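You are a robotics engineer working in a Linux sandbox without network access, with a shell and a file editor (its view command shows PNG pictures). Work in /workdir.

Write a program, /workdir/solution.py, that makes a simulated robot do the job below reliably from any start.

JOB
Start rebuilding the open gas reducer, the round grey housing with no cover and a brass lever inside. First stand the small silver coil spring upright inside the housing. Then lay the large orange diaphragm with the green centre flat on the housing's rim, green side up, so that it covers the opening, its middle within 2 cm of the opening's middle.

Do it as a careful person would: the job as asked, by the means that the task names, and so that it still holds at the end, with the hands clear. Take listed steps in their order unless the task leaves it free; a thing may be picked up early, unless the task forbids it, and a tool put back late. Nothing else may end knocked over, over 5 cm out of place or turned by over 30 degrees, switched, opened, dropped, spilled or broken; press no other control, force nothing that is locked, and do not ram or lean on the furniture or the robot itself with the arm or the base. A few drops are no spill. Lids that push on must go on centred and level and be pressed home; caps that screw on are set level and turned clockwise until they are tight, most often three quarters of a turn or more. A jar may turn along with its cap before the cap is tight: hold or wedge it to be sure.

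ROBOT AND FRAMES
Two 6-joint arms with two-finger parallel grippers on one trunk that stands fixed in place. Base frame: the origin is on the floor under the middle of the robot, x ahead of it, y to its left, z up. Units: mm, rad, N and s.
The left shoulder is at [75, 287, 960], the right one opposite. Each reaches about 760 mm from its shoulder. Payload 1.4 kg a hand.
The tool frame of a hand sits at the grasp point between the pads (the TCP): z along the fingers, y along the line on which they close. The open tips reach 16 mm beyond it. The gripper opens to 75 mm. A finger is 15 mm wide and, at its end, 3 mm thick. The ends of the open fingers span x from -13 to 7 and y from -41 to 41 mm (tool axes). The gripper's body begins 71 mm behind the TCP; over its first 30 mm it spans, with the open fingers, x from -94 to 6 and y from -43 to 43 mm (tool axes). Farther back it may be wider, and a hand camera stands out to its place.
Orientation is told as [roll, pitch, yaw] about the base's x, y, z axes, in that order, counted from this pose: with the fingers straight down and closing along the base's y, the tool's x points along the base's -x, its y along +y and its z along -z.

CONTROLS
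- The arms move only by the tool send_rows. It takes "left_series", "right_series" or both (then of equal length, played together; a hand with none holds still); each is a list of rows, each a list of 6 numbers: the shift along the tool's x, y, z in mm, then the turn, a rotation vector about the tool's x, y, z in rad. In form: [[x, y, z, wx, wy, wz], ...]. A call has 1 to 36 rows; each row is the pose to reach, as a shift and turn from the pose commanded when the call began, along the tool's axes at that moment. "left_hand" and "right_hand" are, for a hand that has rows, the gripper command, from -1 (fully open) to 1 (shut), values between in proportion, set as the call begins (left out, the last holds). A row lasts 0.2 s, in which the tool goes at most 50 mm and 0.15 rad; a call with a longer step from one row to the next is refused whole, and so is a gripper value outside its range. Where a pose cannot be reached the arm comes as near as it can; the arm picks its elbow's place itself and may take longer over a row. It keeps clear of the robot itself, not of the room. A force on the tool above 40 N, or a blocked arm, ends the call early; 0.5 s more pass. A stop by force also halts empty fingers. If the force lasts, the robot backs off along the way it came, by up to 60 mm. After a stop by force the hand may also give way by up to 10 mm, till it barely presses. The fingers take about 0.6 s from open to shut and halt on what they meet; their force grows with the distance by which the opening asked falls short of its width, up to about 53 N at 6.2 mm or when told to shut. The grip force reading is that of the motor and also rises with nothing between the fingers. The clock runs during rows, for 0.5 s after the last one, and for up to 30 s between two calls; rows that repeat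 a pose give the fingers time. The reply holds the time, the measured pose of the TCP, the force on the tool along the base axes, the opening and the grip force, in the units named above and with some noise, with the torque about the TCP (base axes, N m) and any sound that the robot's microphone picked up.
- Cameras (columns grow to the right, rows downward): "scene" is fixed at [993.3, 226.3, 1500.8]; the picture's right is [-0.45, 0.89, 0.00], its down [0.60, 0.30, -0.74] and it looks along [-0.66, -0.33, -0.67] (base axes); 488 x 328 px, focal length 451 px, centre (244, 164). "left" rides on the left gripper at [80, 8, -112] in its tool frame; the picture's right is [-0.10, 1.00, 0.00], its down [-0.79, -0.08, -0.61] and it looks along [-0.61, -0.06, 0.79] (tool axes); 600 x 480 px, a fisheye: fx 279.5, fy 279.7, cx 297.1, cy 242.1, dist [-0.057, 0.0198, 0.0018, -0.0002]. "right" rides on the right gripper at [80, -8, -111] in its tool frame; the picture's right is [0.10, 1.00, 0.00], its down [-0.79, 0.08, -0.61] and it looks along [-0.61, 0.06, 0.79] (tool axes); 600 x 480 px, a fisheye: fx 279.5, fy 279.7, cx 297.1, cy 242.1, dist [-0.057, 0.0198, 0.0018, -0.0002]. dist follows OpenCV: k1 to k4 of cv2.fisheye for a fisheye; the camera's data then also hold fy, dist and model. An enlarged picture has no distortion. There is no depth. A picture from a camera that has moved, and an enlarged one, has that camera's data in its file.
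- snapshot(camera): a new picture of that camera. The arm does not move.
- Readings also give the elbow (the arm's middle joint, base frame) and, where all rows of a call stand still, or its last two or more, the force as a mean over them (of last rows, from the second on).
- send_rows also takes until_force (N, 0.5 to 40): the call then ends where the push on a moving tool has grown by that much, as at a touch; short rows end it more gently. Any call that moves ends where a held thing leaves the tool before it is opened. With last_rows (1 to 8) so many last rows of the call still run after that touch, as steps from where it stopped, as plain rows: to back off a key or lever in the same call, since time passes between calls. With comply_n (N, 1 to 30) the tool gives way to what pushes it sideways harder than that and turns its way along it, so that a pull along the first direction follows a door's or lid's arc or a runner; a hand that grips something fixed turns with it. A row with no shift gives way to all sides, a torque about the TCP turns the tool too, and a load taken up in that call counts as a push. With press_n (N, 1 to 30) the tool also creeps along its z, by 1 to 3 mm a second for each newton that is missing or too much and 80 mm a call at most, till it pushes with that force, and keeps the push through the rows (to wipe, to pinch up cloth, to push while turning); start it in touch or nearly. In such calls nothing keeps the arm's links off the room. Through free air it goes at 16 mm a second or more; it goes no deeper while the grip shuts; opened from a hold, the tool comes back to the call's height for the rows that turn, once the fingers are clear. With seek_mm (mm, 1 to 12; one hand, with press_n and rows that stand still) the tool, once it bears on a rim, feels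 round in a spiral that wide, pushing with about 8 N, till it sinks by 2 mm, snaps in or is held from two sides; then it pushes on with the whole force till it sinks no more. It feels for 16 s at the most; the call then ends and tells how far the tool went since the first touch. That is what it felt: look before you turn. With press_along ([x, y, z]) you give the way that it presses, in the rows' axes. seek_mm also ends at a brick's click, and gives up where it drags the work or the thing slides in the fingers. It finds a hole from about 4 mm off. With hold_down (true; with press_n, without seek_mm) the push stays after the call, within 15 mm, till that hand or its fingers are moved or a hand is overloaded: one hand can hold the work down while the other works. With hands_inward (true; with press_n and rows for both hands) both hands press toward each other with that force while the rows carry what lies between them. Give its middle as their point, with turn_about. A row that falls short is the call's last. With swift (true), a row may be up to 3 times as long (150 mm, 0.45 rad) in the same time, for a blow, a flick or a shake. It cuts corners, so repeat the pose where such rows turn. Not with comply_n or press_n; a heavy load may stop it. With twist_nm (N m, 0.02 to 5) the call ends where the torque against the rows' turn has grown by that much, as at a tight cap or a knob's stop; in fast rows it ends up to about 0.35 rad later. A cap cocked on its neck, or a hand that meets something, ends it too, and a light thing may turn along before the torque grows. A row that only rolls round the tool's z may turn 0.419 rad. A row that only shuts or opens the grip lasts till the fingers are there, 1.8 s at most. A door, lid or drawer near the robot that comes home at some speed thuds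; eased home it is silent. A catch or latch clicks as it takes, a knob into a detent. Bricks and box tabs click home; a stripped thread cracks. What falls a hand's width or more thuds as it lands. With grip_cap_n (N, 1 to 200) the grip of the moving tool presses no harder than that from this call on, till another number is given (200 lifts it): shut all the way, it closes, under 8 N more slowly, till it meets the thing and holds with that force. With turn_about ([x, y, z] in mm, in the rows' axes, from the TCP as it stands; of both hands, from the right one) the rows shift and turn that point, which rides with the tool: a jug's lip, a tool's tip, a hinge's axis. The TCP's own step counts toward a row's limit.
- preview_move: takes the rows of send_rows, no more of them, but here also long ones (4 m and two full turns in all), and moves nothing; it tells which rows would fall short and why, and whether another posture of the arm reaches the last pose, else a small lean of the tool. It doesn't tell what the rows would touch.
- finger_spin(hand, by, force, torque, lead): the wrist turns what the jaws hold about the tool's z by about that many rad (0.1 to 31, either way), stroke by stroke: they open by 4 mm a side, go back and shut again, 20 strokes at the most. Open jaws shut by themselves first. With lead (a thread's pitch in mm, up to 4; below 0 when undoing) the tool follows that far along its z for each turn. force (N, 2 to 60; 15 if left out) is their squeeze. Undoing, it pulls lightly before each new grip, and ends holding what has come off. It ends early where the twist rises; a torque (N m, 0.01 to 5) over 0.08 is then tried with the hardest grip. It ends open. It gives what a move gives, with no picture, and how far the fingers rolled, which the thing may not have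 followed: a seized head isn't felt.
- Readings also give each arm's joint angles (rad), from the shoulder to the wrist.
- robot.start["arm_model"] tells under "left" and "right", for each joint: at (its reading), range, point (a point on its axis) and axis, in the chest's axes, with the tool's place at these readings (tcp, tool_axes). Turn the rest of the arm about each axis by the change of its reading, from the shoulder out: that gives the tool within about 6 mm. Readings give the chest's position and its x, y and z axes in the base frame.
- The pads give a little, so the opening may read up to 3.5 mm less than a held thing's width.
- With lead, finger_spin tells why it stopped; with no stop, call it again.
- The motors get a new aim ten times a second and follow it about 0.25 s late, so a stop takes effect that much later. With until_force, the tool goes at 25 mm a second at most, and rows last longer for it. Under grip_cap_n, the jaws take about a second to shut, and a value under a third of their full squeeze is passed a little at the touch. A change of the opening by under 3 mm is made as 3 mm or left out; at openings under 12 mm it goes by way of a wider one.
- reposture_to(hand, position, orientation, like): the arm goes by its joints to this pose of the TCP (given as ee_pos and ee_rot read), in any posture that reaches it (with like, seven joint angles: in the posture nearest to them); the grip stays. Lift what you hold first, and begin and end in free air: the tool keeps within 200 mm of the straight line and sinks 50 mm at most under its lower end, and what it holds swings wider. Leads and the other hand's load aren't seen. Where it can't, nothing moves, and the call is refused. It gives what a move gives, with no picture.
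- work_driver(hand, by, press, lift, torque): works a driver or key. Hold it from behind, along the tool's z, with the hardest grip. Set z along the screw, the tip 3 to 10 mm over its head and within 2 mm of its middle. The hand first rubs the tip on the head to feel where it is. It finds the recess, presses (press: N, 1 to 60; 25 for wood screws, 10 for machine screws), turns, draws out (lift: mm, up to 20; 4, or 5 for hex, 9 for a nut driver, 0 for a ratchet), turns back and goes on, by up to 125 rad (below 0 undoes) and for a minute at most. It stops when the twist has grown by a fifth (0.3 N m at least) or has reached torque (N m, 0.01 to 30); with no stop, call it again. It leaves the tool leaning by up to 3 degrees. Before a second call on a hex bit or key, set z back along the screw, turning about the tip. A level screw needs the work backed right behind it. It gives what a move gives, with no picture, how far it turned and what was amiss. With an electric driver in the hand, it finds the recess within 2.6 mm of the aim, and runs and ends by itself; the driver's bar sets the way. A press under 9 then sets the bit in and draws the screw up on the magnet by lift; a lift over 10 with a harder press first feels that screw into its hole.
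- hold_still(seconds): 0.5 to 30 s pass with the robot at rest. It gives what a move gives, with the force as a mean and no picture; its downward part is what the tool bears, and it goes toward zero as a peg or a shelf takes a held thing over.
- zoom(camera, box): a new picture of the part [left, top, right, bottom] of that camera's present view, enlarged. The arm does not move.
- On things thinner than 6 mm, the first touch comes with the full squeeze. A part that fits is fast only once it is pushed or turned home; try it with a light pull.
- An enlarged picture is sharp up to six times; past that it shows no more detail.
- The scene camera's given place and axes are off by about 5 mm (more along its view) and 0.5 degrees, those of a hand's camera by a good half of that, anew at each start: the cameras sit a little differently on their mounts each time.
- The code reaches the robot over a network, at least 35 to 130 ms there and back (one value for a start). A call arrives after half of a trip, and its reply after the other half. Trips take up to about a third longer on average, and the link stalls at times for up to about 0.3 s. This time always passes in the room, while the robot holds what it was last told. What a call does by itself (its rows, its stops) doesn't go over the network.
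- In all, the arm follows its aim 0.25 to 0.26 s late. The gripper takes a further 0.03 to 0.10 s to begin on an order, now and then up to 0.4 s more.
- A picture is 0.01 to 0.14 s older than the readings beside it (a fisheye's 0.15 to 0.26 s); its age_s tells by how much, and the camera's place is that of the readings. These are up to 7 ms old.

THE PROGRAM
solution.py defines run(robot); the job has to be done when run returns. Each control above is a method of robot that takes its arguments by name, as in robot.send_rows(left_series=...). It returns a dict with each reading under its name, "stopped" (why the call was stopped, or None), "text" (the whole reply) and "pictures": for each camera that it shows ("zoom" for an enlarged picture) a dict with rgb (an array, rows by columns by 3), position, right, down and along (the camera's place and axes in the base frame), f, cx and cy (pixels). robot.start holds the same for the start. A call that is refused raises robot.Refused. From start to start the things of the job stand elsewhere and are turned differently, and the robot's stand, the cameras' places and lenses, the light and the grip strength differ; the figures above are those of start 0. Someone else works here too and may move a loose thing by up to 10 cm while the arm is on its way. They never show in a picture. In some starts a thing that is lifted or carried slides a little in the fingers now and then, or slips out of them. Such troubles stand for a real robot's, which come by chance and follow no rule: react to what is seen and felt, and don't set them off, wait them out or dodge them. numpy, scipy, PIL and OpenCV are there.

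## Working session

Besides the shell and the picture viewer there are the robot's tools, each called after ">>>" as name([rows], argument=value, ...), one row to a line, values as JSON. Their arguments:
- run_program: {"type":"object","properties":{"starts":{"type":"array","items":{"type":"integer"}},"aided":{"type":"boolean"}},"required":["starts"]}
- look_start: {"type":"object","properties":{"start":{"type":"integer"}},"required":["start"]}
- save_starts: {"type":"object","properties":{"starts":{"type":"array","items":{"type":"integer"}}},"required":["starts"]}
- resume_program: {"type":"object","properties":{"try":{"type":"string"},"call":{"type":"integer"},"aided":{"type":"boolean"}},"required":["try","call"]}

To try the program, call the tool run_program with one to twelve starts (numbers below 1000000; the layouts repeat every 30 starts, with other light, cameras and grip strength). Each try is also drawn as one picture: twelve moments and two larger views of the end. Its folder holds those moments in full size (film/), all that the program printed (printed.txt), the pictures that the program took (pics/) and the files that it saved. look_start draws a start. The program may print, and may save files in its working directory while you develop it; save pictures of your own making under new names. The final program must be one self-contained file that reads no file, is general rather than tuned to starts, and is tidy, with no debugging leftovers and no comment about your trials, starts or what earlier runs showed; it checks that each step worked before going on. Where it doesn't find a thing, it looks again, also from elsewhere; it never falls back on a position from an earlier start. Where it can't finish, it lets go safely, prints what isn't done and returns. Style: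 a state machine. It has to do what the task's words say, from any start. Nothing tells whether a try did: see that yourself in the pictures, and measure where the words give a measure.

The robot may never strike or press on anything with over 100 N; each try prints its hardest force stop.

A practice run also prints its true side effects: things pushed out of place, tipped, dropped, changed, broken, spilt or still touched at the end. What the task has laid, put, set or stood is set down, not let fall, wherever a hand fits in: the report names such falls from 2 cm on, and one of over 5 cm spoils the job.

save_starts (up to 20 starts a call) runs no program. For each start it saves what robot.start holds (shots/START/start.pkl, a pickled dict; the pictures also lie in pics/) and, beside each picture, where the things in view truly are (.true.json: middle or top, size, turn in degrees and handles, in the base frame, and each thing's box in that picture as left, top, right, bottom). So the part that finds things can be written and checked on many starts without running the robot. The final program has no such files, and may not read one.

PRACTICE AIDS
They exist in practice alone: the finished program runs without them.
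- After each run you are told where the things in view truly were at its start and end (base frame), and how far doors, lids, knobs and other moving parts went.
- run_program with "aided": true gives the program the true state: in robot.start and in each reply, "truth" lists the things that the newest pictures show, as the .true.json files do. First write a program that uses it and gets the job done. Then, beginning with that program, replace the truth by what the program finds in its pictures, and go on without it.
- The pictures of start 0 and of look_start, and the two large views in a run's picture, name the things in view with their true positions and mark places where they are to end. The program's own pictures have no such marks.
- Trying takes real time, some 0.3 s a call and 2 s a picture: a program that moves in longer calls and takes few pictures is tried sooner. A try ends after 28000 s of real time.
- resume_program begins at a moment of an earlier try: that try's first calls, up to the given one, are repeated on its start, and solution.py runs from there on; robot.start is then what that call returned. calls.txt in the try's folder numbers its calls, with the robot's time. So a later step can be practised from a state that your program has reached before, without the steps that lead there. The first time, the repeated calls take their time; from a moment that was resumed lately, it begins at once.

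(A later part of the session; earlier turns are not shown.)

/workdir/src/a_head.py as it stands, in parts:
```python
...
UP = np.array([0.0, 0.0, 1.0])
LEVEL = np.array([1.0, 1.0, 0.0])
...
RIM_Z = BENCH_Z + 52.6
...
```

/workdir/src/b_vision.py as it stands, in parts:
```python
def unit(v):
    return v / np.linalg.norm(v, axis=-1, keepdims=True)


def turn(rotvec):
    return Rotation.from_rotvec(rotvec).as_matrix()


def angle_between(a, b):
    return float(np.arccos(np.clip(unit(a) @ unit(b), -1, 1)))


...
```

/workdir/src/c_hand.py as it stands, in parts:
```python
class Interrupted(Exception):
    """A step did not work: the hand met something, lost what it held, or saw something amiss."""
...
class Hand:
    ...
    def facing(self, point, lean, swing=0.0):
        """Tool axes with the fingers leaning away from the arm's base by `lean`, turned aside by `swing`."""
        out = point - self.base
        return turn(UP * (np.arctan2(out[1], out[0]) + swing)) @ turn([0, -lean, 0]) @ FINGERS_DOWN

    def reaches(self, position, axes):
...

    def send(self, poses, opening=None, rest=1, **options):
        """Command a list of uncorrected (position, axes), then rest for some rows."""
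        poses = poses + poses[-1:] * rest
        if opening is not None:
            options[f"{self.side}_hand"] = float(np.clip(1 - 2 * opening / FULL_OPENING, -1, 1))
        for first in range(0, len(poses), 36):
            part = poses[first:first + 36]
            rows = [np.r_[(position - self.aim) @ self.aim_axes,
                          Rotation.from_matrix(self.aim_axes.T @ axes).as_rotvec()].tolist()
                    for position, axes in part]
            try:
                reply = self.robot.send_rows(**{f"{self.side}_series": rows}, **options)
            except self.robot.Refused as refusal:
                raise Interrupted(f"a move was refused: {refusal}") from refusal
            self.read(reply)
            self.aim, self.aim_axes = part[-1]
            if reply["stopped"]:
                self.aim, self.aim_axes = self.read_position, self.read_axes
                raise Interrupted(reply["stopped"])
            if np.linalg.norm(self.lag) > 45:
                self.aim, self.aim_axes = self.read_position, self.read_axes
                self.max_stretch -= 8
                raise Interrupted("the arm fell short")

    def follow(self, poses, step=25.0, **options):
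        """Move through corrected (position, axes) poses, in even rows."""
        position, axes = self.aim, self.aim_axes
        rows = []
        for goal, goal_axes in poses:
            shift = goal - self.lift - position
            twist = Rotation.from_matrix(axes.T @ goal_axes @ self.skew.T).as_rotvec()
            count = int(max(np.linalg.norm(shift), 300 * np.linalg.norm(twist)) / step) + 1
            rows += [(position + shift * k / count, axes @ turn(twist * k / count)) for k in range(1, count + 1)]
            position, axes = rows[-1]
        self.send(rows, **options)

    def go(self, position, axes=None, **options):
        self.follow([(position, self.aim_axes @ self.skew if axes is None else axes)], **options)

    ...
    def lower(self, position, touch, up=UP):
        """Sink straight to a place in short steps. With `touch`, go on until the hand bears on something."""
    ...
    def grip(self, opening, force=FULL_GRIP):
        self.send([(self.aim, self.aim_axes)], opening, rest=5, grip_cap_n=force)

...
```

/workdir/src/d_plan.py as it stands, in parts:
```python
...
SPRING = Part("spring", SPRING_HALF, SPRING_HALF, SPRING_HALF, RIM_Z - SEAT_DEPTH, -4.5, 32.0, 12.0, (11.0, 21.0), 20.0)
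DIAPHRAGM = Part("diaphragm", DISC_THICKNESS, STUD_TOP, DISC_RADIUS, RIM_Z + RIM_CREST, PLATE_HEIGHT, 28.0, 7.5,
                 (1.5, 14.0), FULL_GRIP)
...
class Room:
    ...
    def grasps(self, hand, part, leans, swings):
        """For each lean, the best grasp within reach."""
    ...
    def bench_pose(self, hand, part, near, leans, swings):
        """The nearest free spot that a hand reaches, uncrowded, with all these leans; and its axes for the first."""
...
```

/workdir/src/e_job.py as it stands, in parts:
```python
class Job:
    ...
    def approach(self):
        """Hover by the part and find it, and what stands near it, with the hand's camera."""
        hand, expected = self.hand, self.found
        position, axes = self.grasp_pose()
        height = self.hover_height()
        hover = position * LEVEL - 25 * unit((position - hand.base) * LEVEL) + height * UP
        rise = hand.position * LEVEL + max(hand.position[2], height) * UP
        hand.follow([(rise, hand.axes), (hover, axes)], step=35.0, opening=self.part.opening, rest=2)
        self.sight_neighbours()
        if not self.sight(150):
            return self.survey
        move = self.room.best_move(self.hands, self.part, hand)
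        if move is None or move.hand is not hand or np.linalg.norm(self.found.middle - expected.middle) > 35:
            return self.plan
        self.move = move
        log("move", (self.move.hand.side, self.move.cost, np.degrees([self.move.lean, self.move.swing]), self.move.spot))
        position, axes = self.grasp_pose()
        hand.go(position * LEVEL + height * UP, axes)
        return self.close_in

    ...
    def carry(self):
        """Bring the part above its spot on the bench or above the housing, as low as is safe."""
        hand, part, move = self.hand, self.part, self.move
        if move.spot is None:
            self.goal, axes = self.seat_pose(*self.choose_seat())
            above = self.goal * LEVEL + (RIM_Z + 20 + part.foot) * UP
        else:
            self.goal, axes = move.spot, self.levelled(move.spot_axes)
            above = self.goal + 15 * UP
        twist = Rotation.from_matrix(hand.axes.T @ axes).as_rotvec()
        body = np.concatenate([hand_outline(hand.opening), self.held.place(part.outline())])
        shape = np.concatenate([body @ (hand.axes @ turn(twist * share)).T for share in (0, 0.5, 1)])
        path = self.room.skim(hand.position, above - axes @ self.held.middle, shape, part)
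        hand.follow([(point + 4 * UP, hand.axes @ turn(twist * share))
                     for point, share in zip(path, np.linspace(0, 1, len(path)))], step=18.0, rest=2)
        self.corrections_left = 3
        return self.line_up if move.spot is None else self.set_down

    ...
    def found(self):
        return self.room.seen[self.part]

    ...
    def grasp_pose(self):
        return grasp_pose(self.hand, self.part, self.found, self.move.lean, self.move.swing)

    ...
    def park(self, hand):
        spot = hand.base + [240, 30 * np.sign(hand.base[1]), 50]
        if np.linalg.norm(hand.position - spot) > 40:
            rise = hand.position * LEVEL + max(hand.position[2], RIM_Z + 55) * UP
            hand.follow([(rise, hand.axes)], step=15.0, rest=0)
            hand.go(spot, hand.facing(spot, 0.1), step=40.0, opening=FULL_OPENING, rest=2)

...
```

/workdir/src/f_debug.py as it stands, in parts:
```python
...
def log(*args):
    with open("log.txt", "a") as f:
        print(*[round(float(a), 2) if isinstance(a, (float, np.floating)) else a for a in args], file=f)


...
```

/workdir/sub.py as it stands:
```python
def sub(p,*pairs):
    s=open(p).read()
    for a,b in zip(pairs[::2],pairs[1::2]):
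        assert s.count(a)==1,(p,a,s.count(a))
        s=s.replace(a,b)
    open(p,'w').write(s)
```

```bash
cd /workdir && python3 - <<'E'
from sub import sub
sub('src/c_hand.py',
'''    def send(self, poses''','''    def raised(self, height):
        """The pose straight above, at no less than this height, leaning out as far as it takes to reach it."""
        top = self.position * LEVEL + max(self.position[2], height) * UP
        choices = between(self.axes, self.facing(top, 0.7), np.linspace(0, 1, 9))
        return top, next((axes for axes in choices if self.reaches(top, axes)), choices[-1])

    def send(self, poses''',
'''            twist = Rotation.from_matrix(axes.T @ goal_axes @ self.skew.T).as_rotvec()
            count = int(max(np.linalg.norm(shift), 300 * np.linalg.norm(twist)) / step) + 1
            rows += [(position + shift * k / count, axes @ turn(twist * k / count)) for k in range(1, count + 1)]
''','''            goal_axes = goal_axes @ self.skew.T
            count = int(max(np.linalg.norm(shift), 300 * np.linalg.norm(twist(axes, goal_axes))) / step) + 1
            shares = np.arange(1, count + 1) / count
            rows += zip(position + np.outer(shares, shift), between(axes, goal_axes, shares))
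''',
'''            rows = [np.r_[(position - self.aim) @ self.aim_axes,
                          Rotation.from_matrix(self.aim_axes.T @ axes).as_rotvec()].tolist()
                    for position, axes in part]
''','''            rows = [np.r_[(position - self.aim) @ self.aim_axes, twist(self.aim_axes, axes)].tolist()
                    for position, axes in part]
''')
sub('src/b_vision.py','''def angle_between(''','''def twist(axes, goal_axes):
    """The rotation vector, in the first axes, that leads to the second."""
    return Rotation.from_matrix(axes.T @ goal_axes).as_rotvec()


def between(axes, goal_axes, shares):
    return axes @ turn(np.outer(shares, twist(axes, goal_axes)))


def angle_between(''')
sub('src/e_job.py',
'''        rise = hand.position * LEVEL + max(hand.position[2], height) * UP
        hand.follow([(rise, hand.axes), (hover, axes)], step''','''        hand.follow([hand.raised(height), (hover, axes)], step''',
'''            rise = hand.position * LEVEL + max(hand.position[2], RIM_Z + 55) * UP
            hand.follow([(rise, hand.axes)], step=15.0, rest=0)
''','''            hand.follow([hand.raised(RIM_Z + 55)], step=15.0, rest=0)
''',
'''        twist = Rotation.from_matrix(hand.axes.T @ axes).as_rotvec()
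''','',
'''        shape = np.concatenate([body @ (hand.axes @ turn(twist * share)).T for share in (0, 0.5, 1)])
''','''        shape = np.concatenate(body @ between(hand.axes, axes, (0, 0.5, 1)).transpose(0, 2, 1))
''',
'''        hand.follow([(point + 4 * UP, hand.axes @ turn(twist * share))
                     for point, share in zip(path, np.linspace(0, 1, len(path)))], step=18.0, rest=2)
''','''        hand.follow(zip(path + 4 * UP, between(hand.axes, axes, np.linspace(0, 1, len(path)))), step=18.0, rest=2)
''')
E
cat > src/g_sab.py <<'E'


KINDS = ["bench"]
_Job = Job


class Job(_Job):
    done_once = False

    def drop(self):
        self.hand.grip(40)
        self.hand.go(self.hand.position + 20 * UP)
        self.hand.grip(0)
        raise Interrupted("PRACTICE DROP")

    def pick(self):
        self.rng = np.random.default_rng(int(self.robot.start["pictures"]["scene"]["rgb"].sum()))
        return KINDS[self.rng.integers(len(KINDS))]

    def close_in(self):
        if not self.done_once and self.pick() in ("bench", "inside") and self.part is SPRING:
            moves = list(self.room.grasps(self.hand, SPRING, np.radians([-30, -24, -15]), np.radians([-90, -75, 75, 90])))
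            if moves:
                self.move = replace(moves[0], spot=self.move.spot, spot_axes=self.move.spot_axes)
                position, axes = self.grasp_pose()
                self.hand.go(position * LEVEL + self.hand.position[2] * UP, axes)
        return super().close_in()

    def carry(self):
        kind, h = self.pick(), self.hand
        if not self.done_once and kind == "bench" and self.part is SPRING:
            self.done_once = True
            spot, axes = self.room.bench_pose(h, SPRING, self.found.middle + [25, 0, 0], [0.8], self.rng.uniform(-1.2, 1.2, 1))
            h.go(h.position + 35 * UP)
            h.go(spot + 50 * UP - axes @ self.held.middle, axes)
            h.lower(spot + 3 * UP - axes @ self.held.middle, False)
            self.drop()
        if not self.done_once and kind == "inside" and self.part is SPRING:
            self.done_once = True
            a = self.rng.uniform(0, 6.28)
            spot = self.rim_middle + self.rng.uniform(20, 40) * np.array([np.cos(a), np.sin(a), 0]) + 15 * UP
            axes = h.facing(spot, 0.7, self.rng.uniform(-1, 1))
            h.go(h.position * LEVEL + 925 * UP)
            h.go(spot + 45 * UP - axes @ self.held.middle, axes)
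            h.lower(spot - axes @ self.held.middle, False)
            self.drop()
        return super().carry()

    def line_up(self):
        kind = self.pick()
        if not self.done_once and kind == "plain" and self.part is SPRING:
            self.done_once = True
            self.drop()
        if not self.done_once and kind == "disc" and self.part is DIAPHRAGM:
            self.done_once = True
            self.hand.go(self.hand.position + self.rng.uniform(20, 110) * unit(np.array([self.rng.uniform(-.2, .4), -1, 0])))
            self.drop()
        return super().line_up()
E
sh build.sh
```

```text
(no output)
```

>>> run_program(starts=[6,11,15], aided=true)

```text
start 6: the program ran to its end; ended at 432 s after 315 calls; force stops 0; side effects: reducer two was pushed out of place; picture: runs/023_start6/film.png
truly, at the start (base frame, mm): idle spring middle [444.0, 12.0, 808.0], turned 24.0 degrees; reducer two top [512.0, 176.0, 830.0], turned 83.0 degrees; orange diaphragm middle [495.0, -195.0, 808.0], turned -36.0 degrees; open reducer rim top [512.0, 176.0, 854.0], turned 118.0 degrees; reducer valve lever middle [511.0, 164.0, 840.0], turned to -0.0 degrees (shut 0.0, open 14.0); flat gas reducer middle [508.0, 193.0, 827.0], turned 83.0 degrees
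truly, at the end (base frame, mm): reducer two top [529.0, 227.0, 830.0], turned 99.0 degrees; orange diaphragm middle [526.0, 232.0, 863.0], turned 23.0 degrees; open reducer rim top [529.0, 227.0, 854.0], turned 134.0 degrees; flat gas reducer middle [520.0, 242.0, 827.0], turned 99.0 degrees; teal solenoid coil middle [695.0, -352.0, 825.0], turned -125.0 degrees; hex key middle [675.0, -481.0, 807.0], turned -88.0 degrees
truly, parts that move: reducer valve lever turns from 0 (shut) to 14 (open) degrees: -0 at the start, -0 to -0 on the way, -0 at the end; probe rod slides from -85 (shut) to 0 (open) mm: -0 at the start, -0 to -0 on the way, -0 at the end
Trouble in close_in: the arm fell short
Trouble in recover: the arm fell short
Trouble in carry: PRACTICE DROP
Trouble in carry: the arm fell short
Done: the spring stands in the housing and the diaphragm lies on its rim.

start 11: the program ran to its end; ended at 186 s after 142 calls; force stops 0; side effects: none; picture: runs/023_start11/film.png
truly, at the start (base frame, mm): idle spring middle [445.0, -78.0, 808.0], turned -149.0 degrees; reducer two top [467.0, 111.0, 830.0], turned -63.0 degrees; orange diaphragm middle [496.0, -275.0, 808.0], turned 25.0 degrees; open reducer rim top [467.0, 111.0, 854.0], turned -28.0 degrees; reducer valve lever middle [462.0, 121.0, 840.0], turned to -0.0 degrees (shut 0.0, open 14.0); flat gas reducer middle [480.0, 100.0, 827.0], turned -63.0 degrees
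truly, at the end (base frame, mm): idle spring middle [448.0, 95.0, 838.0], turned -100.0 degrees; reducer two top [467.0, 111.0, 830.0], turned -63.0 degrees; orange diaphragm middle [463.0, 113.0, 863.0], turned 70.0 degrees; open reducer rim top [467.0, 111.0, 854.0], turned -28.0 degrees; flat gas reducer middle [480.0, 100.0, 827.0], turned -63.0 degrees; thread tape spool middle [695.0, -290.0, 813.0], turned -80.0 degrees
truly, parts that move: reducer valve lever turns from 0 (shut) to 14 (open) degrees: -0 at the start, -0 to -0 on the way, -0 at the end
Trouble in carry: PRACTICE DROP
Done: the spring stands in the housing and the diaphragm lies on its rim.

start 15: the program ran to its end; ended at 229 s after 170 calls; force stops 0; side effects: none; picture: runs/023_start15/film.png
truly, at the start (base frame, mm): idle spring middle [402.0, -114.0, 808.0], turned -88.0 degrees; reducer two top [492.0, 134.0, 830.0], turned -117.0 degrees; orange diaphragm middle [476.0, -246.0, 808.0], turned -126.0 degrees; open reducer rim top [492.0, 134.0, 854.0], turned -82.0 degrees; reducer valve lever middle [497.0, 145.0, 840.0], turned to -0.0 degrees (shut 0.0, open 14.0); flat gas reducer middle [491.0, 117.0, 827.0], turned -117.0 degrees
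truly, at the end (base frame, mm): reducer two top [492.0, 134.0, 830.0], turned -117.0 degrees; orange diaphragm middle [491.0, 134.0, 863.0], turned -57.0 degrees; open reducer rim top [492.0, 134.0, 854.0], turned -82.0 degrees; flat gas reducer middle [491.0, 117.0, 827.0], turned -117.0 degrees; teal solenoid coil middle [695.0, -352.0, 825.0], turned -125.0 degrees; hex key middle [675.0, -481.0, 807.0], turned -88.0 degrees
truly, parts that move: reducer valve lever turns from 0 (shut) to 14 (open) degrees: -0 at the start, -0 to -0 on the way, -0 at the end
Trouble in carry: PRACTICE DROP
Done: the spring stands in the housing and the diaphragm lies on its rim.
```

```bash
cd /workdir && cat > w.sh <<'E'
#!/bin/sh
sed 's/array//g; s/np.float64//g; s/  */ /g' runs/$1/log.txt | grep -E "spring <|^sight|TROUBLE|gripped|plan \(|move \(|^touch|^down|IN PL|reach|^seated" | sed -E 's/([0-9]\.[0-9]{2})[0-9]+/\1/g; s/left hand out of reach, approached as far as the arm can//; s/right hand out of reach, approached as far as the arm can//' | cut -c1-${2:-170}
E
chmod +x w.sh; ./w.sh 023_start6 | head -62; for s in 11 15; do echo == $s; ./w.sh 023_start$s | sed -n '/PRACTICE/,/IN PLACE/p' | head -24; done
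```

```text
scan spring <[448.51 16.24 808.86] ax[ 0.06 -0.02 1. ] q0.88>
plan ('left', (0.17), ([10., 0.]), None)
sight 150 <[446.93 6.45 813.61] ax[-0.04 -0.03 1. ] q0.91>
move ('left', (0.17), ([10., 0.]), None)
 .14 t19.3 l 22 [440.5, 6.6, 902.1] w 31.5 f [4.8, -4.1, 1.2] : row 6 (row 6: joint 4 at its end (1 is at the shoulder); short by 2.0 mm and 0.08 rad)
 .15 t20.3 l 5 [444.6, 2.8, 898.7] w 31.5 f [-3.7, 5.1, 0.1] : row 2 (row 2: joint 4 at its end (1 is at the shoulder); short by 9.0 mm and 0.0 rad)
 .16 t21.3 l 5 [447.8, -1.4, 890.9] w 31.5 f [-2.7, 2.8, 1.4] : row 2 (row 2: joint 4 at its end (1 is at the shoulder); short by 8.0 mm and 0.0 rad)
TROUBLE the arm fell short
 .18 t24.3 l 9 [447.0, 0.1, 889.7] w 43.7 f [1.4, 0.2, -1.2] : row 2 (row 2: joint 4 at its end (1 is at the shoulder); short by 8.0 mm and 0.0 rad)
TROUBLE the arm fell short
 .20 t27.3 l 8 [443.3, 3.4, 892.8] w 55.5 f [-0.5, 0.4, -1.6] : row 2 (row 2: joint 4 at its end (1 is at the shoulder); short by 7.0 mm and 0.0 rad)
scan spring <[448.88 16.26 809.28] ax[ 0.06 -0.03 1. ] q0.89>
plan ('left', (0.22), ([13., 0.]), None)
sight 150 <[443.25 4.2 809.86] ax[-0.01 -0.01 1. ] q0.93>
move ('left', (0.22), ([13., 0.]), None)
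sight 20 <[444.3 2.96 815.89] ax[-0. -0.06 1. ] q0.98>
sight 20 <[442.98 -0.08 807.43] ax[-0. 0. 1.] q0.99>
down [-1.43 1.06 -2.39]
sight 10 <[443.1 -0.48 808.81] ax[-0.01 0.03 1. ] q0.97>
gripped [-2.92 0. 8.47] [ 0.42 -0.02 -0.91]
TROUBLE PRACTICE DROP
scan spring <[477.16 8.3 800.17] ax[ 0.06 -0.19 0.98] q0.77>
plan ('left', (0.38), ([22., 0.]), None)
sight 150 <[484.07 -7.65 803.81] ax[0.99 0.1 0.03] q0.84>
plan ('right', (0.39), ([ 46. , -29.64]), ([458.17, -34.27, 808.5 ]))
sight 150 <[480.56 6.41 812.9 ] ax[0.99 0.12 0.02] q0.88>
move ('right', (0.38), ([ 46. , -29.05]), ([458.17, -34.27, 808.5 ]))
sight 20 <[481.22 6.33 807.57] ax[1. 0.09 0.01] q0.95>
sight 20 <[480.47 4.78 808.92] ax[-0.99 -0.1 0.01] q0.93>
down [ 0.1 -0.44 0.6 ]
sight 10 <[480.96 4.59 808.12] ax[0.99 0.12 0.01] q0.78>
gripped [ 3.17 0. 10.18] [-0.69 0. 0.72]
touch [-0.02 0.77 1.66]
sight 20 <[458.64 -34.42 810.99] ax[-0.01 0.01 1. ] q0.94>
plan ('left', (0.38), ([22., 0.]), None)
sight 150 <[421.59 -93.34 810.05] ax[-0.05 0.03 1. ] q0.88>
plan ('left', (0.38), ([22., 0.]), None)
sight 150 <[415.91 -98.75 808.05] ax[ 0.01 -0.02 1. ] q0.90>
move ('left', (0.43), ([ 22., -15.]), None)
sight 20 <[ 416.35 -102.31 806. ] ax[0. 0.02 1. ] q0.96>
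sight 20 <[ 417.33 -100.35 808.7 ] ax[ 0. -0. 1.] q0.95>
down [-0.33 -0.18 -0.25]
sight 10 <[418.33 -99.38 808.05] ax[ 0.01 -0.01 1. ] q0.84>
gripped [ 2.04 0. 12.26] [-0.4 0.02 -0.92]
TROUBLE the arm fell short
touch [ 7.99 25.55 -6.46]
sight 20 None
sight 150 <[474.15 0.04 806.02] ax[-0.02 0. 1. ] q0.85>
plan ('left', (0.33), ([19., 0.]), None)
sight 150 <[473.04 -0.91 805.87] ax[-0.01 -0. 1. ] q0.88>
move ('left', (0.33), ([19., 0.]), None)
sight 20 <[472.32 -2.65 808.64] ax[ 0. -0.01 1. ] q0.96>
sight 20 <[472.02 -3.01 808.73] ax[-0. 0. 1.] q0.94>
down [-0.58 0.95 -1.28]
sight 10 <[474.84 -4.4 804.88] ax[-0. 0.1 1. ] q0.84>
gripped [-0.57 0. 11.55] [-0.21 0.16 -0.96]
touch [-0.11 0.84 -3.3 ]
sight 20 <[554.99 248.17 839.05] ax[ 0. -0.01 1. ] q0.90>
IN PLACE? spring [ 25.22 23.02 -14.3 ] 0.0
plan ('right', (0.81), ([16., 0.]), ([473.17, 10.73, 803. ]))
sight 150 <[ 497.58 -193.5 795.3 ] ax[-0.01 0. 1. ] q0.53>
move ('right', (0.79), ([13., 0.]), ([473.17, 10.73, 803. ]))
== 11
TROUBLE PRACTICE DROP
scan spring <[ 423.5 -173.18 816.04] ax[0. 0.01 1. ] q0.92>
plan ('right', (0.54), ([31., 0.]), None)
sight 150 None
scan spring <[ 423.52 -171.75 817.78] ax[ 0. -0. 1.] q0.92>
plan ('right', (0.54), ([31., 0.]), None)
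sight 150 <[ 434.29 -163.25 813.8 ] ax[ 0. -0.01 1. ] q0.78>
move ('right', (0.54), ([31., 0.]), None)
sight 20 <[ 432.64 -163.31 813.11] ax[-0.03 0.01 1. ] q0.96>
sight 20 <[ 431.27 -162.48 809.52] ax[0. 0.01 1. ] q0.96>
down [ 0.1 0.07 -0.04]
sight 10 <[ 430.81 -161.94 807.78] ax[-0.01 -0.01 1. ] q0.92>
gripped [ 2.75 0. 13.24] [-0.51 0.01 -0.86]
touch [ 2.78 2.3 -1.12]
sight 20 <[448.57 101.9 837.23] ax[ 0. -0.01 1. ] q0.82>
IN PLACE? spring [-19.68 -19.87 -14.3 ] 0.44
== 15
TROUBLE PRACTICE DROP
scan spring <[ 432.22 -121.41 812.35] ax[ 0.02 -0.01 1. ] q0.92>
plan ('left', (0.43), ([25., 0.]), None)
sight 150 <[ 419.46 -129.86 809.26] ax[0.02 0. 1. ] q0.87>
move ('left', (0.43), ([25., 0.]), None)
sight 20 <[ 420.33 -129.38 807.99] ax[-0.02 0.01 1. ] q0.96>
sight 20 <[ 418.32 -129.17 809.04] ax[-0. -0.01 1. ] q0.96>
down [-0.61 0.35 -3.86]
sight 10 <[ 417.86 -128.96 808.26] ax[0. 0.01 1. ] q0.88>
gripped [-0.54 0. 9.75] [-0.41 -0. -0.91]
touch [ 0.77 -0.2 -1.51]
sight 20 <[513.94 107.33 837.05] ax[-0. -0.01 1. ] q0.93>
IN PLACE? spring [ 23.47 -22.44 -14.3 ] 0.0
```

```bash
cd /workdir && grep -n "" runs/023_start6/log.txt | sed 's/array//g; s/np.float64//g; s/  */ /g' | awk '/gripped \[ 2.04/{f=1} f{print; n++} n>24{exit}' | cut -c1-200; grep -n -E "rim" runs/023_start6/log.txt | sed 's/  */ /g'| head -12 | cut -c1-150
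```

```text
176:gripped [ 2.04 0. 12.26] [-0.4 0.02 -0.92]
177: .120 t179.0 l 6 [415.4, -96.3, 827.9] w 16.3 f [-1.3, -0.6, 1.2] 
178: .121 t180.6 l 5 [415.1, -97.2, 827.2] w 16.3 f [1.7, -1.4, 5.9] 
179:STATE carry spring left
180: .123 t188.3 l 33 [534.6, 145.6, 872.9] w 16.3 f [-4.5, -4.0, -3.9] 
181:TROUBLE the arm fell short
182:STATE recover spring left
183: .124 t189.9 l 5 [535.7, 178.7, 881.9] w 16.3 f [0.5, 0.0, -1.4] 
184:STATE carry spring left
185: .125 t196.1 l 27 [470.2, 3.8, 836.2] w 16.3 f [-3.4, 3.5, -0.3] 
186:STATE set_down spring left
187: .126 t197.1 l 2 [468.0, -0.0, 835.9] w 16.3 f [-1.8, 1.2, 1.2] 
188: .127 t198.1 l 2 [468.7, -0.2, 835.7] w 16.3 f [0.6, 0.3, 1.7] 
189: .128 t199.1 l 2 [468.2, -0.0, 832.1] w 16.3 f [-0.2, 0.7, 0.9] 
190: .129 t200.2 l 2 [466.5, -2.1, 829.7] w 16.3 f [1.2, 0.5, 1.5] 
191: .130 t201.2 l 2 [463.4, -5.6, 826.5] w 16.3 f [-0.7, 1.2, 2.1] 
192: .131 t202.2 l 2 [463.0, -6.5, 826.6] w 16.3 f [1.3, 0.7, 4.2] 
193: .132 t203.2 l 2 [463.0, -6.7, 826.5] w 16.3 f [2.0, -1.0, 5.4] 
194: .133 t204.2 l 2 [463.1, -7.0, 826.3] w 16.3 f [4.4, -3.2, 6.8] 
195: .134 t205.2 l 2 [463.4, -7.4, 825.9] w 16.3 f [5.0, -4.8, 7.1] 
196: .135 t206.2 l 2 [463.6, -7.7, 825.6] w 16.3 f [2.8, -1.9, 8.9] 
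197: .136 t207.2 l 2 [463.7, -8.0, 825.6] w 16.3 f [2.8, -1.0, 8.6] 
198: .137 t208.2 l 2 [463.9, -8.3, 825.4] w 16.3 f [1.6, 0.1, 9.7] 
199:touch [ 7.99 25.55 -6.46]
200: .138 t209.2 l 2 [464.2, -8.4, 825.8] w 16.3 f [-1.1, 2.1, 6.0] 
8:scan rim <[509.21 182.48 847.92] ax[-0.01 -0.01 1. ] q0.61> cover None
34:scan rim <[509.35 182.3 848.18] ax[-0.01 -0.01 1. ] q0.60> cover None
93:scan rim <[509.33 182.33 848.11] ax[-0.01 -0.01 1. ] q0.60> cover None
235:rim <[531.08 225.28 848.77] ax[-0.01 0. 1. ] q0.45>
240:rim <[530.15 224.31 851.86] ax[-0. -0. 1.] q0.46>
347:rim <[530.84 227.37 851.29] ax[ 0. -0.02 1. ] q0.46>
353:rim <[530.4 223.24 851.83] ax[-0. 0.01 1. ] q0.47>
358:rim <[530.66 223.35 852.24] ax[-0.01 0. 1. ] q0.45>
363:rim <[530.32 224.12 852.57] ax[ 0. -0. 1.] q0.47>
368:rim <[530.3 224.65 852.57] ax[0. 0.01 1. ] q0.48>
380:rim <[530.36 223.62 852.87] ax[-0. -0.01 1. ] q0.49>
386:rim <[530.89 226.6 852.88] ax[ 0. -0.01 1. ] q0.47>
```

View /workdir/runs/023_start6/film.png

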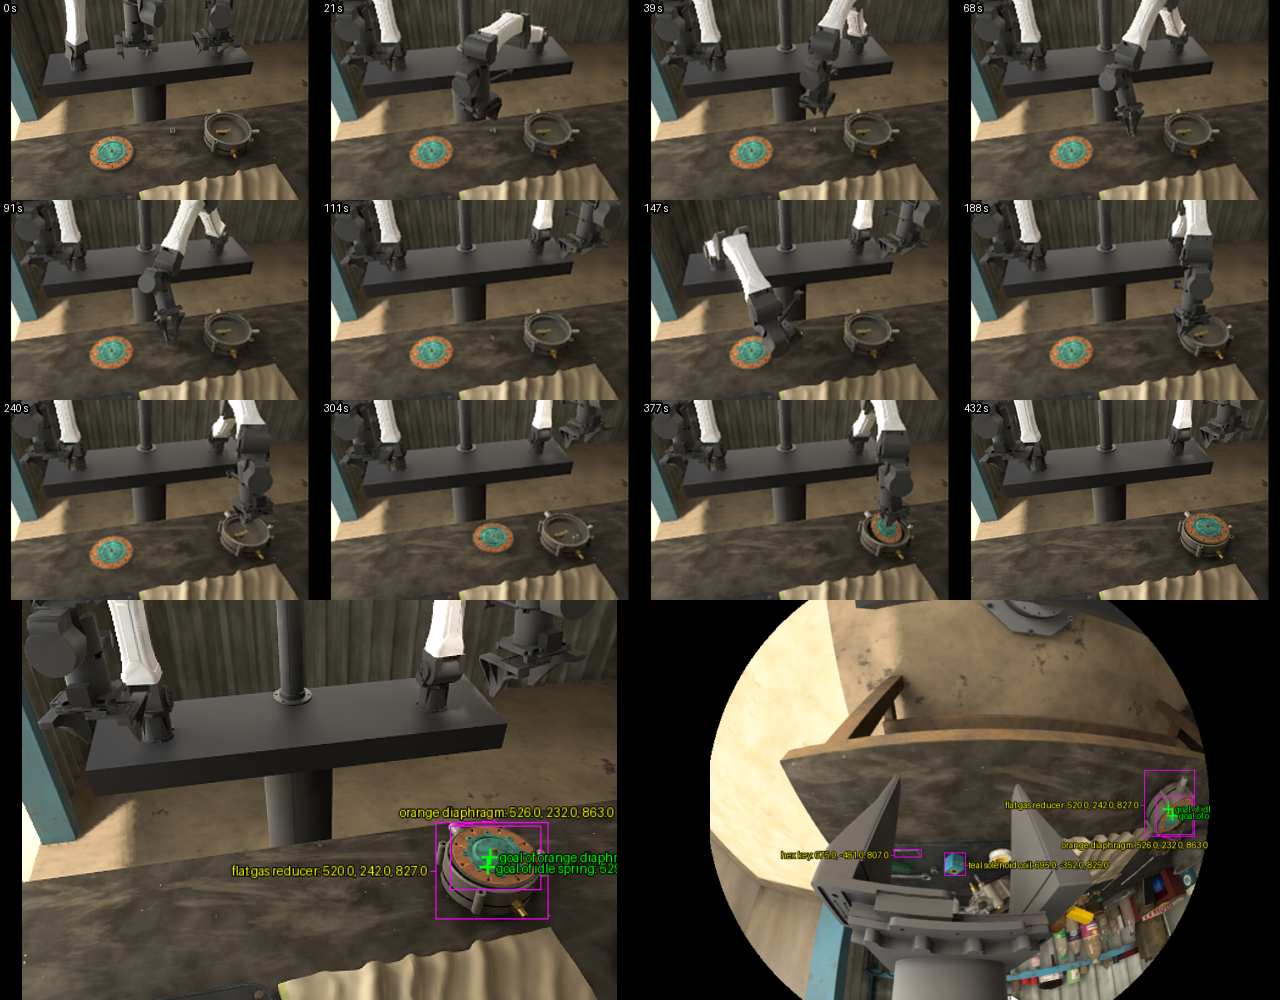

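```bash
cd /workdir && ls && wc -l src/* && cat src/a_head.py src/c_hand.py
```

```text
__pycache__
base_x.py
build.sh
dev.py
exp_end.py
exp_grip.py
exp_rel.py
good_016.py
kin.py
lib.py
look.py
mont.py
pics
runs
shots
solution.py
src
src_v1
start0
sub.py
t1.py
t10.py
t2.py
t3.py
t4.py
t5.py
t6.py
t7.py
t8.py
t9.py
tmp.py
v.sh
w.sh
   63 src/a_head.py
  358 src/b_vision.py
  197 src/c_hand.py
  252 src/d_plan.py
  435 src/e_job.py
   37 src/f_debug.py
   58 src/g_sab.py
 1400 total
"""Stand the coil spring in the open gas reducer, then lay the diaphragm on its rim.

The scene camera finds the things roughly. Each grasp and each setting-down is then steered by the
hand's own camera, which fits a model of the thing and compares it with the fingertips, and ends
by touch. Where no single arm reaches both the thing and the housing, one arm first sets the thing
down within reach of the other. Lengths are in mm, angles in rad.
"""
from contextlib import suppress
from dataclasses import dataclass, replace
from itertools import chain

import cv2
import numpy as np
from scipy import ndimage
from scipy.spatial.transform import Rotation

UP = np.array([0.0, 0.0, 1.0])
LEVEL = np.array([1.0, 1.0, 0.0])
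BENCH_Z = 800.0

# The spring, about its middle.
SPRING_HALF = 8.5
COIL_RADIUS = 7.9
COIL_TURNS = (0.0, 0.7, 3.5, 4.2)
COIL_HEIGHTS = (-7.85, -7.35, 7.35, 7.85)

# The diaphragm, about the middle of its orange face.
DISC_RADIUS = 69.0
DISC_CIRCLES = ((65.9, 0.0), (70.0, -2.0), (43.8, 2.5))
DISC_THICKNESS = 3.0
PLATE_HEIGHT = 4.5
STUD_TOP = 14.0

# The housing, about the middle of its rim, with x along the lever.
RIM_Z = BENCH_Z + 52.6
RIM_CREST = 2.3
FLOOR_DEPTH = 25.2
SEAT_DEPTH = 22.8
LEVER_DEPTH = 13.5
RIM_RADIUS = 72.2
BORE_RADIUS = 58.1
RIM_CIRCLES = ((RIM_RADIUS, -0.2), (69.2, RIM_CREST), (66.3, -0.2), (BORE_RADIUS, -6.2))
INNER_CIRCLES = ((66.4, -6.4), (BORE_RADIUS, -FLOOR_DEPTH))
OUTER_CIRCLES = ((72.5, -28.3), (72.5, -49.0))
HOUSING_RODS = (  # The lever, its posts, the ports and the lugs, as (end, end, radius).
    ((-8, 0, -14), (33, 0, -14), 7), ((-8, 0, -22), (33, 0, -22), 7), ((15, -7, -16), (15, 7, -16), 7),
    ((0, 70, -33), (0, 90, -33), 11), ((-70, 0, -20), (-97, 0, -20), 10), ((0, -70, -24), (0, -100, -24), 14),
    *(((x, y, -50), (x, y, -8), 9) for x in (-55, 55) for y in (-55, 55)))

# The arms, and the gripper in its tool frame.
ARM_BASES = {"left": np.array([60.0, 300.0, 960.0]), "right": np.array([60.0, -300.0, 960.0])}
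ARM_LENGTH = 516.0
MAX_STRETCH = 497.0
MAX_WRIST_BEND = np.radians(99)
FINGERS_DOWN = np.diag([-1.0, 1.0, -1.0])
FULL_OPENING = 75.0
FULL_GRIP = 200.0
SIGHT_LINE = np.linspace((5.0, 0.0, 5.0), (80.0, 0.0, -111.0), 20)
TIP_CORNERS = np.array([[6.0, 0.0, 15.7], [-5.5, 0.0, 15.2]])
FINGER_EDGES = (  # As (end, end), with y counted from the pad.
    ((6, 0, 14.8), (6, 1.8, -25.2)), ((6, 1.55, 14.8), (6, 2.85, -25.2)), ((6, 0, 15.8), (6, 2.5, 15.8)),
    ((6, 3.05, 14.8), (6, 7.3, -10.2)), ((6, 7.3, -10.2), (6, 11.4, -21.2)),
    ((6, 0, 14.8), (-5.5, 0.05, 15.1)), ((-5.5, 0.05, 15.1), (-35.5, 1.6, -15.2)))


class Interrupted(Exception):
    """A step did not work: the hand met something, lost what it held, or saw something amiss."""


def finger_edges(opening, count):
    edges = np.array([np.linspace(a, b, count) for a, b in FINGER_EDGES]) + [0, opening / 2, 0]
    return np.concatenate([edges, edges * [1, -1, 1]])


def hand_outline(opening):
    """Points on the fingers, the gripper's body and the camera, in the tool frame."""
    backs = [np.linspace(a, b, 5) + [0, opening / 2, 0] for a, b in (
        ((6, 11, -21), (6, 26, -55)), ((-5.5, 3, 15), (-35, 11, -15)), ((-35, 11, -15), (-75, 20, -55)))]
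    fingers = np.concatenate(backs)
    body = grid(np.linspace(-94, 6, 4), np.linspace(-43, 43, 4), -71)
    camera = grid((70, 95), (-20, 0, 20), -100)
    return np.concatenate([finger_edges(opening, 4).reshape(-1, 3), fingers, fingers * [1, -1, 1], body, camera])


class Hand:
    """One arm with its gripper and camera.

    `position` and `axes` are the readings as corrected by what the camera has seen of things that
    stand level at a known height. `aim` and `aim_axes` are the uncorrected pose last commanded.
    """

    def __init__(self, robot, side):
        self.robot, self.side, self.base = robot, side, ARM_BASES[side]
        self.skew, self.lift = np.eye(3), np.zeros(3)
        self.read(robot.start)
        self.aim, self.aim_axes = self.read_position, self.read_axes
        self.lens = robot.start["pictures"][side]
        view = View(self.lens)
        self.mount = (view.position - self.read_position) @ self.read_axes
        self.mount_axes = view.axes @ self.read_axes
        self.mount_known = False
        self.max_stretch = MAX_STRETCH

    def read(self, reply):
        self.read_position = np.array(reply[f"{self.side}_ee_pos"])
        self.read_axes = Rotation.from_euler("xyz", reply[f"{self.side}_ee_rot"]).as_matrix() @ FINGERS_DOWN
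        self.opening = reply[f"{self.side}_width"]

    @property
    def position(self):
        return self.read_position + self.lift

    @property
    def axes(self):
        return self.read_axes @ self.skew

    @property
    def lag(self):
        return self.read_position - self.aim

    def facing(self, point, lean, swing=0.0):
        """Tool axes with the fingers leaning away from the arm's base by `lean`, turned aside by `swing`."""
        out = point - self.base
        return turn(UP * (np.arctan2(out[1], out[0]) + swing)) @ turn([0, -lean, 0]) @ FINGERS_DOWN

    def reaches(self, position, axes):
        axes = axes @ self.skew.T
        roll_joint = position - self.lift - axes @ [43.2, 0, 166.6]
        out = unit((roll_joint - self.base) * LEVEL)
        across = np.cross(UP, out)
        pitch = np.arctan2(axes[2, 2], axes[:, 2] @ out)
        wrist = roll_joint - self.base - 20 * out - 74 * (np.cos(pitch) * out + np.sin(pitch) * UP)
        stretch = np.linalg.norm(wrist)
        forearm_pitch = np.arcsin(wrist[2] / stretch) - np.arccos(min(stretch / ARM_LENGTH, 1))
        return (200 < stretch < self.max_stretch and forearm_pitch - pitch < MAX_WRIST_BEND
                and axes[:, 1] @ across > -0.3)

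    def raised(self, height):
        """The pose straight above, at no less than this height, leaning out as far as it takes to reach it."""
        top = self.position * LEVEL + max(self.position[2], height) * UP
        choices = between(self.axes, self.facing(top, 0.7), np.linspace(0, 1, 9))
        return top, next((axes for axes in choices if self.reaches(top, axes)), choices[-1])

    def send(self, poses, opening=None, rest=1, **options):
        """Command a list of uncorrected (position, axes), then rest for some rows."""
        poses = poses + poses[-1:] * rest
        if opening is not None:
            options[f"{self.side}_hand"] = float(np.clip(1 - 2 * opening / FULL_OPENING, -1, 1))
        for first in range(0, len(poses), 36):
            part = poses[first:first + 36]
            rows = [np.r_[(position - self.aim) @ self.aim_axes, twist(self.aim_axes, axes)].tolist()
                    for position, axes in part]
            try:
                reply = self.robot.send_rows(**{f"{self.side}_series": rows}, **options)
            except self.robot.Refused as refusal:
                raise Interrupted(f"a move was refused: {refusal}") from refusal
            self.read(reply)
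            self.aim, self.aim_axes = part[-1]
            if reply["stopped"]:
                self.aim, self.aim_axes = self.read_position, self.read_axes
                raise Interrupted(reply["stopped"])
            if np.linalg.norm(self.lag) > 45:
                self.aim, self.aim_axes = self.read_position, self.read_axes
                self.max_stretch -= 8
                raise Interrupted("the arm fell short")

    def follow(self, poses, step=25.0, **options):
        """Move through corrected (position, axes) poses, in even rows."""
        position, axes = self.aim, self.aim_axes
        rows = []
        for goal, goal_axes in poses:
            shift = goal - self.lift - position
            goal_axes = goal_axes @ self.skew.T
            count = int(max(np.linalg.norm(shift), 300 * np.linalg.norm(twist(axes, goal_axes))) / step) + 1
            shares = np.arange(1, count + 1) / count
            rows += zip(position + np.outer(shares, shift), between(axes, goal_axes, shares))
            position, axes = rows[-1]
        self.send(rows, **options)

    def go(self, position, axes=None, **options):
        self.follow([(position, self.aim_axes @ self.skew if axes is None else axes)], **options)

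    def nudge(self, shift, **options):
        """Shift the commanded pose."""
        self.go(self.aim + self.lift + shift, step=10.0, **options)

    def settle(self, position, axes=None, tolerance=1.0):
        """Go to a pose, and take up what the soft joints leave over."""
        self.go(position - self.lag, axes, step=10.0)
        for _ in range(5):
            error = position - self.position
            if np.abs(error[:2]).max() < tolerance and abs(error[2]) < 5:
                break
            self.nudge(0.9 * error)

    def lower(self, position, touch, up=UP):
        """Sink straight to a place in short steps. With `touch`, go on until the hand bears on something."""
        stalled = 0
        for _ in range(40):
            error = position - self.position
            left = -error @ up
            if not touch and left < 0.8:
                return
            drop = np.clip(0.7 * left, 3.0 if touch else 1.0, 10.0)
            before = self.position
            self.nudge(np.clip(0.7 * (error + left * up), -3, 3) * (not stalled) - drop * up)
            stalled = stalled + 1 if (before - self.position) @ up < 0.3 * drop else 0
            if stalled >= 2 and self.lag @ up > (9 if left < 5 else 18):
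                return
            if left < -15:
                break
        raise Interrupted("nothing to touch where it was expected")

    def ease(self):
        """Take the pressure off what the hand bears on."""
        self.nudge(UP * max(self.lag[2] - 4, 0))

    def grip(self, opening, force=FULL_GRIP):
        self.send([(self.aim, self.aim_axes)], opening, rest=5, grip_cap_n=force)

    def view_of(self, picture):
        view = View(picture)
        view.position, view.axes = self.position + self.axes @ self.mount, self.mount_axes @ self.axes.T
        return view

    def snapshot(self):
        return self.robot.snapshot(camera=self.side)["pictures"][self.side]

    def close_up(self, point, radius):
        return self.view_of(enlarge(self.robot, self.side, self.view_of(self.lens), point, radius))

    def calibrate(self):
        """Find where the camera sits on its mount, from the outline of the open fingers."""
        view = self.close_up(self.position, 58)
        edges = finger_edges(self.opening, 12)

        def score(field, shifts):
            points = self.position + (edges - shifts[:, None, None]) @ self.axes.T
            return edge_support(field, view.project(points)).mean((1, 2))

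        field = edge_field([np.log(view.rgb.mean(2) + 12)], 0.01)
        shift, quality = evolve(score, field, np.zeros(3), (4, 3, 4), np.geomspace(9, 0.6, 10), 400)
        log(self.side, "mount", shift, quality)
        if quality > 0.33:
            self.mount, self.mount_known = self.mount + shift, True

    def align(self, found, height, level=True):
        """Correct the readings by a thing whose middle is at this height, and that may stand level; gives it anew."""
        righting = swing_onto(found.axis, UP) if level else np.eye(3)
        middle = self.position + righting @ (found.middle - self.position)
        self.skew = self.read_axes.T @ righting @ self.axes
        self.lift = self.lift + UP * (height - middle[2])
        return replace(found, middle=middle * LEVEL + UP * height, axis=righting @ found.axis)


def enlarge(robot, camera, view, point, radius):
    """An enlarged picture that shows `radius` mm all round a point."""
    half = int(np.clip(radius * view.scale(point), 25, view.size.min() // 2))
    u, v = np.clip(view.project(point), half, view.size - half).astype(int).tolist()
    return robot.zoom(camera=camera, box=[u - half, v - half, u + half, v + half])["pictures"]["zoom"]
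```

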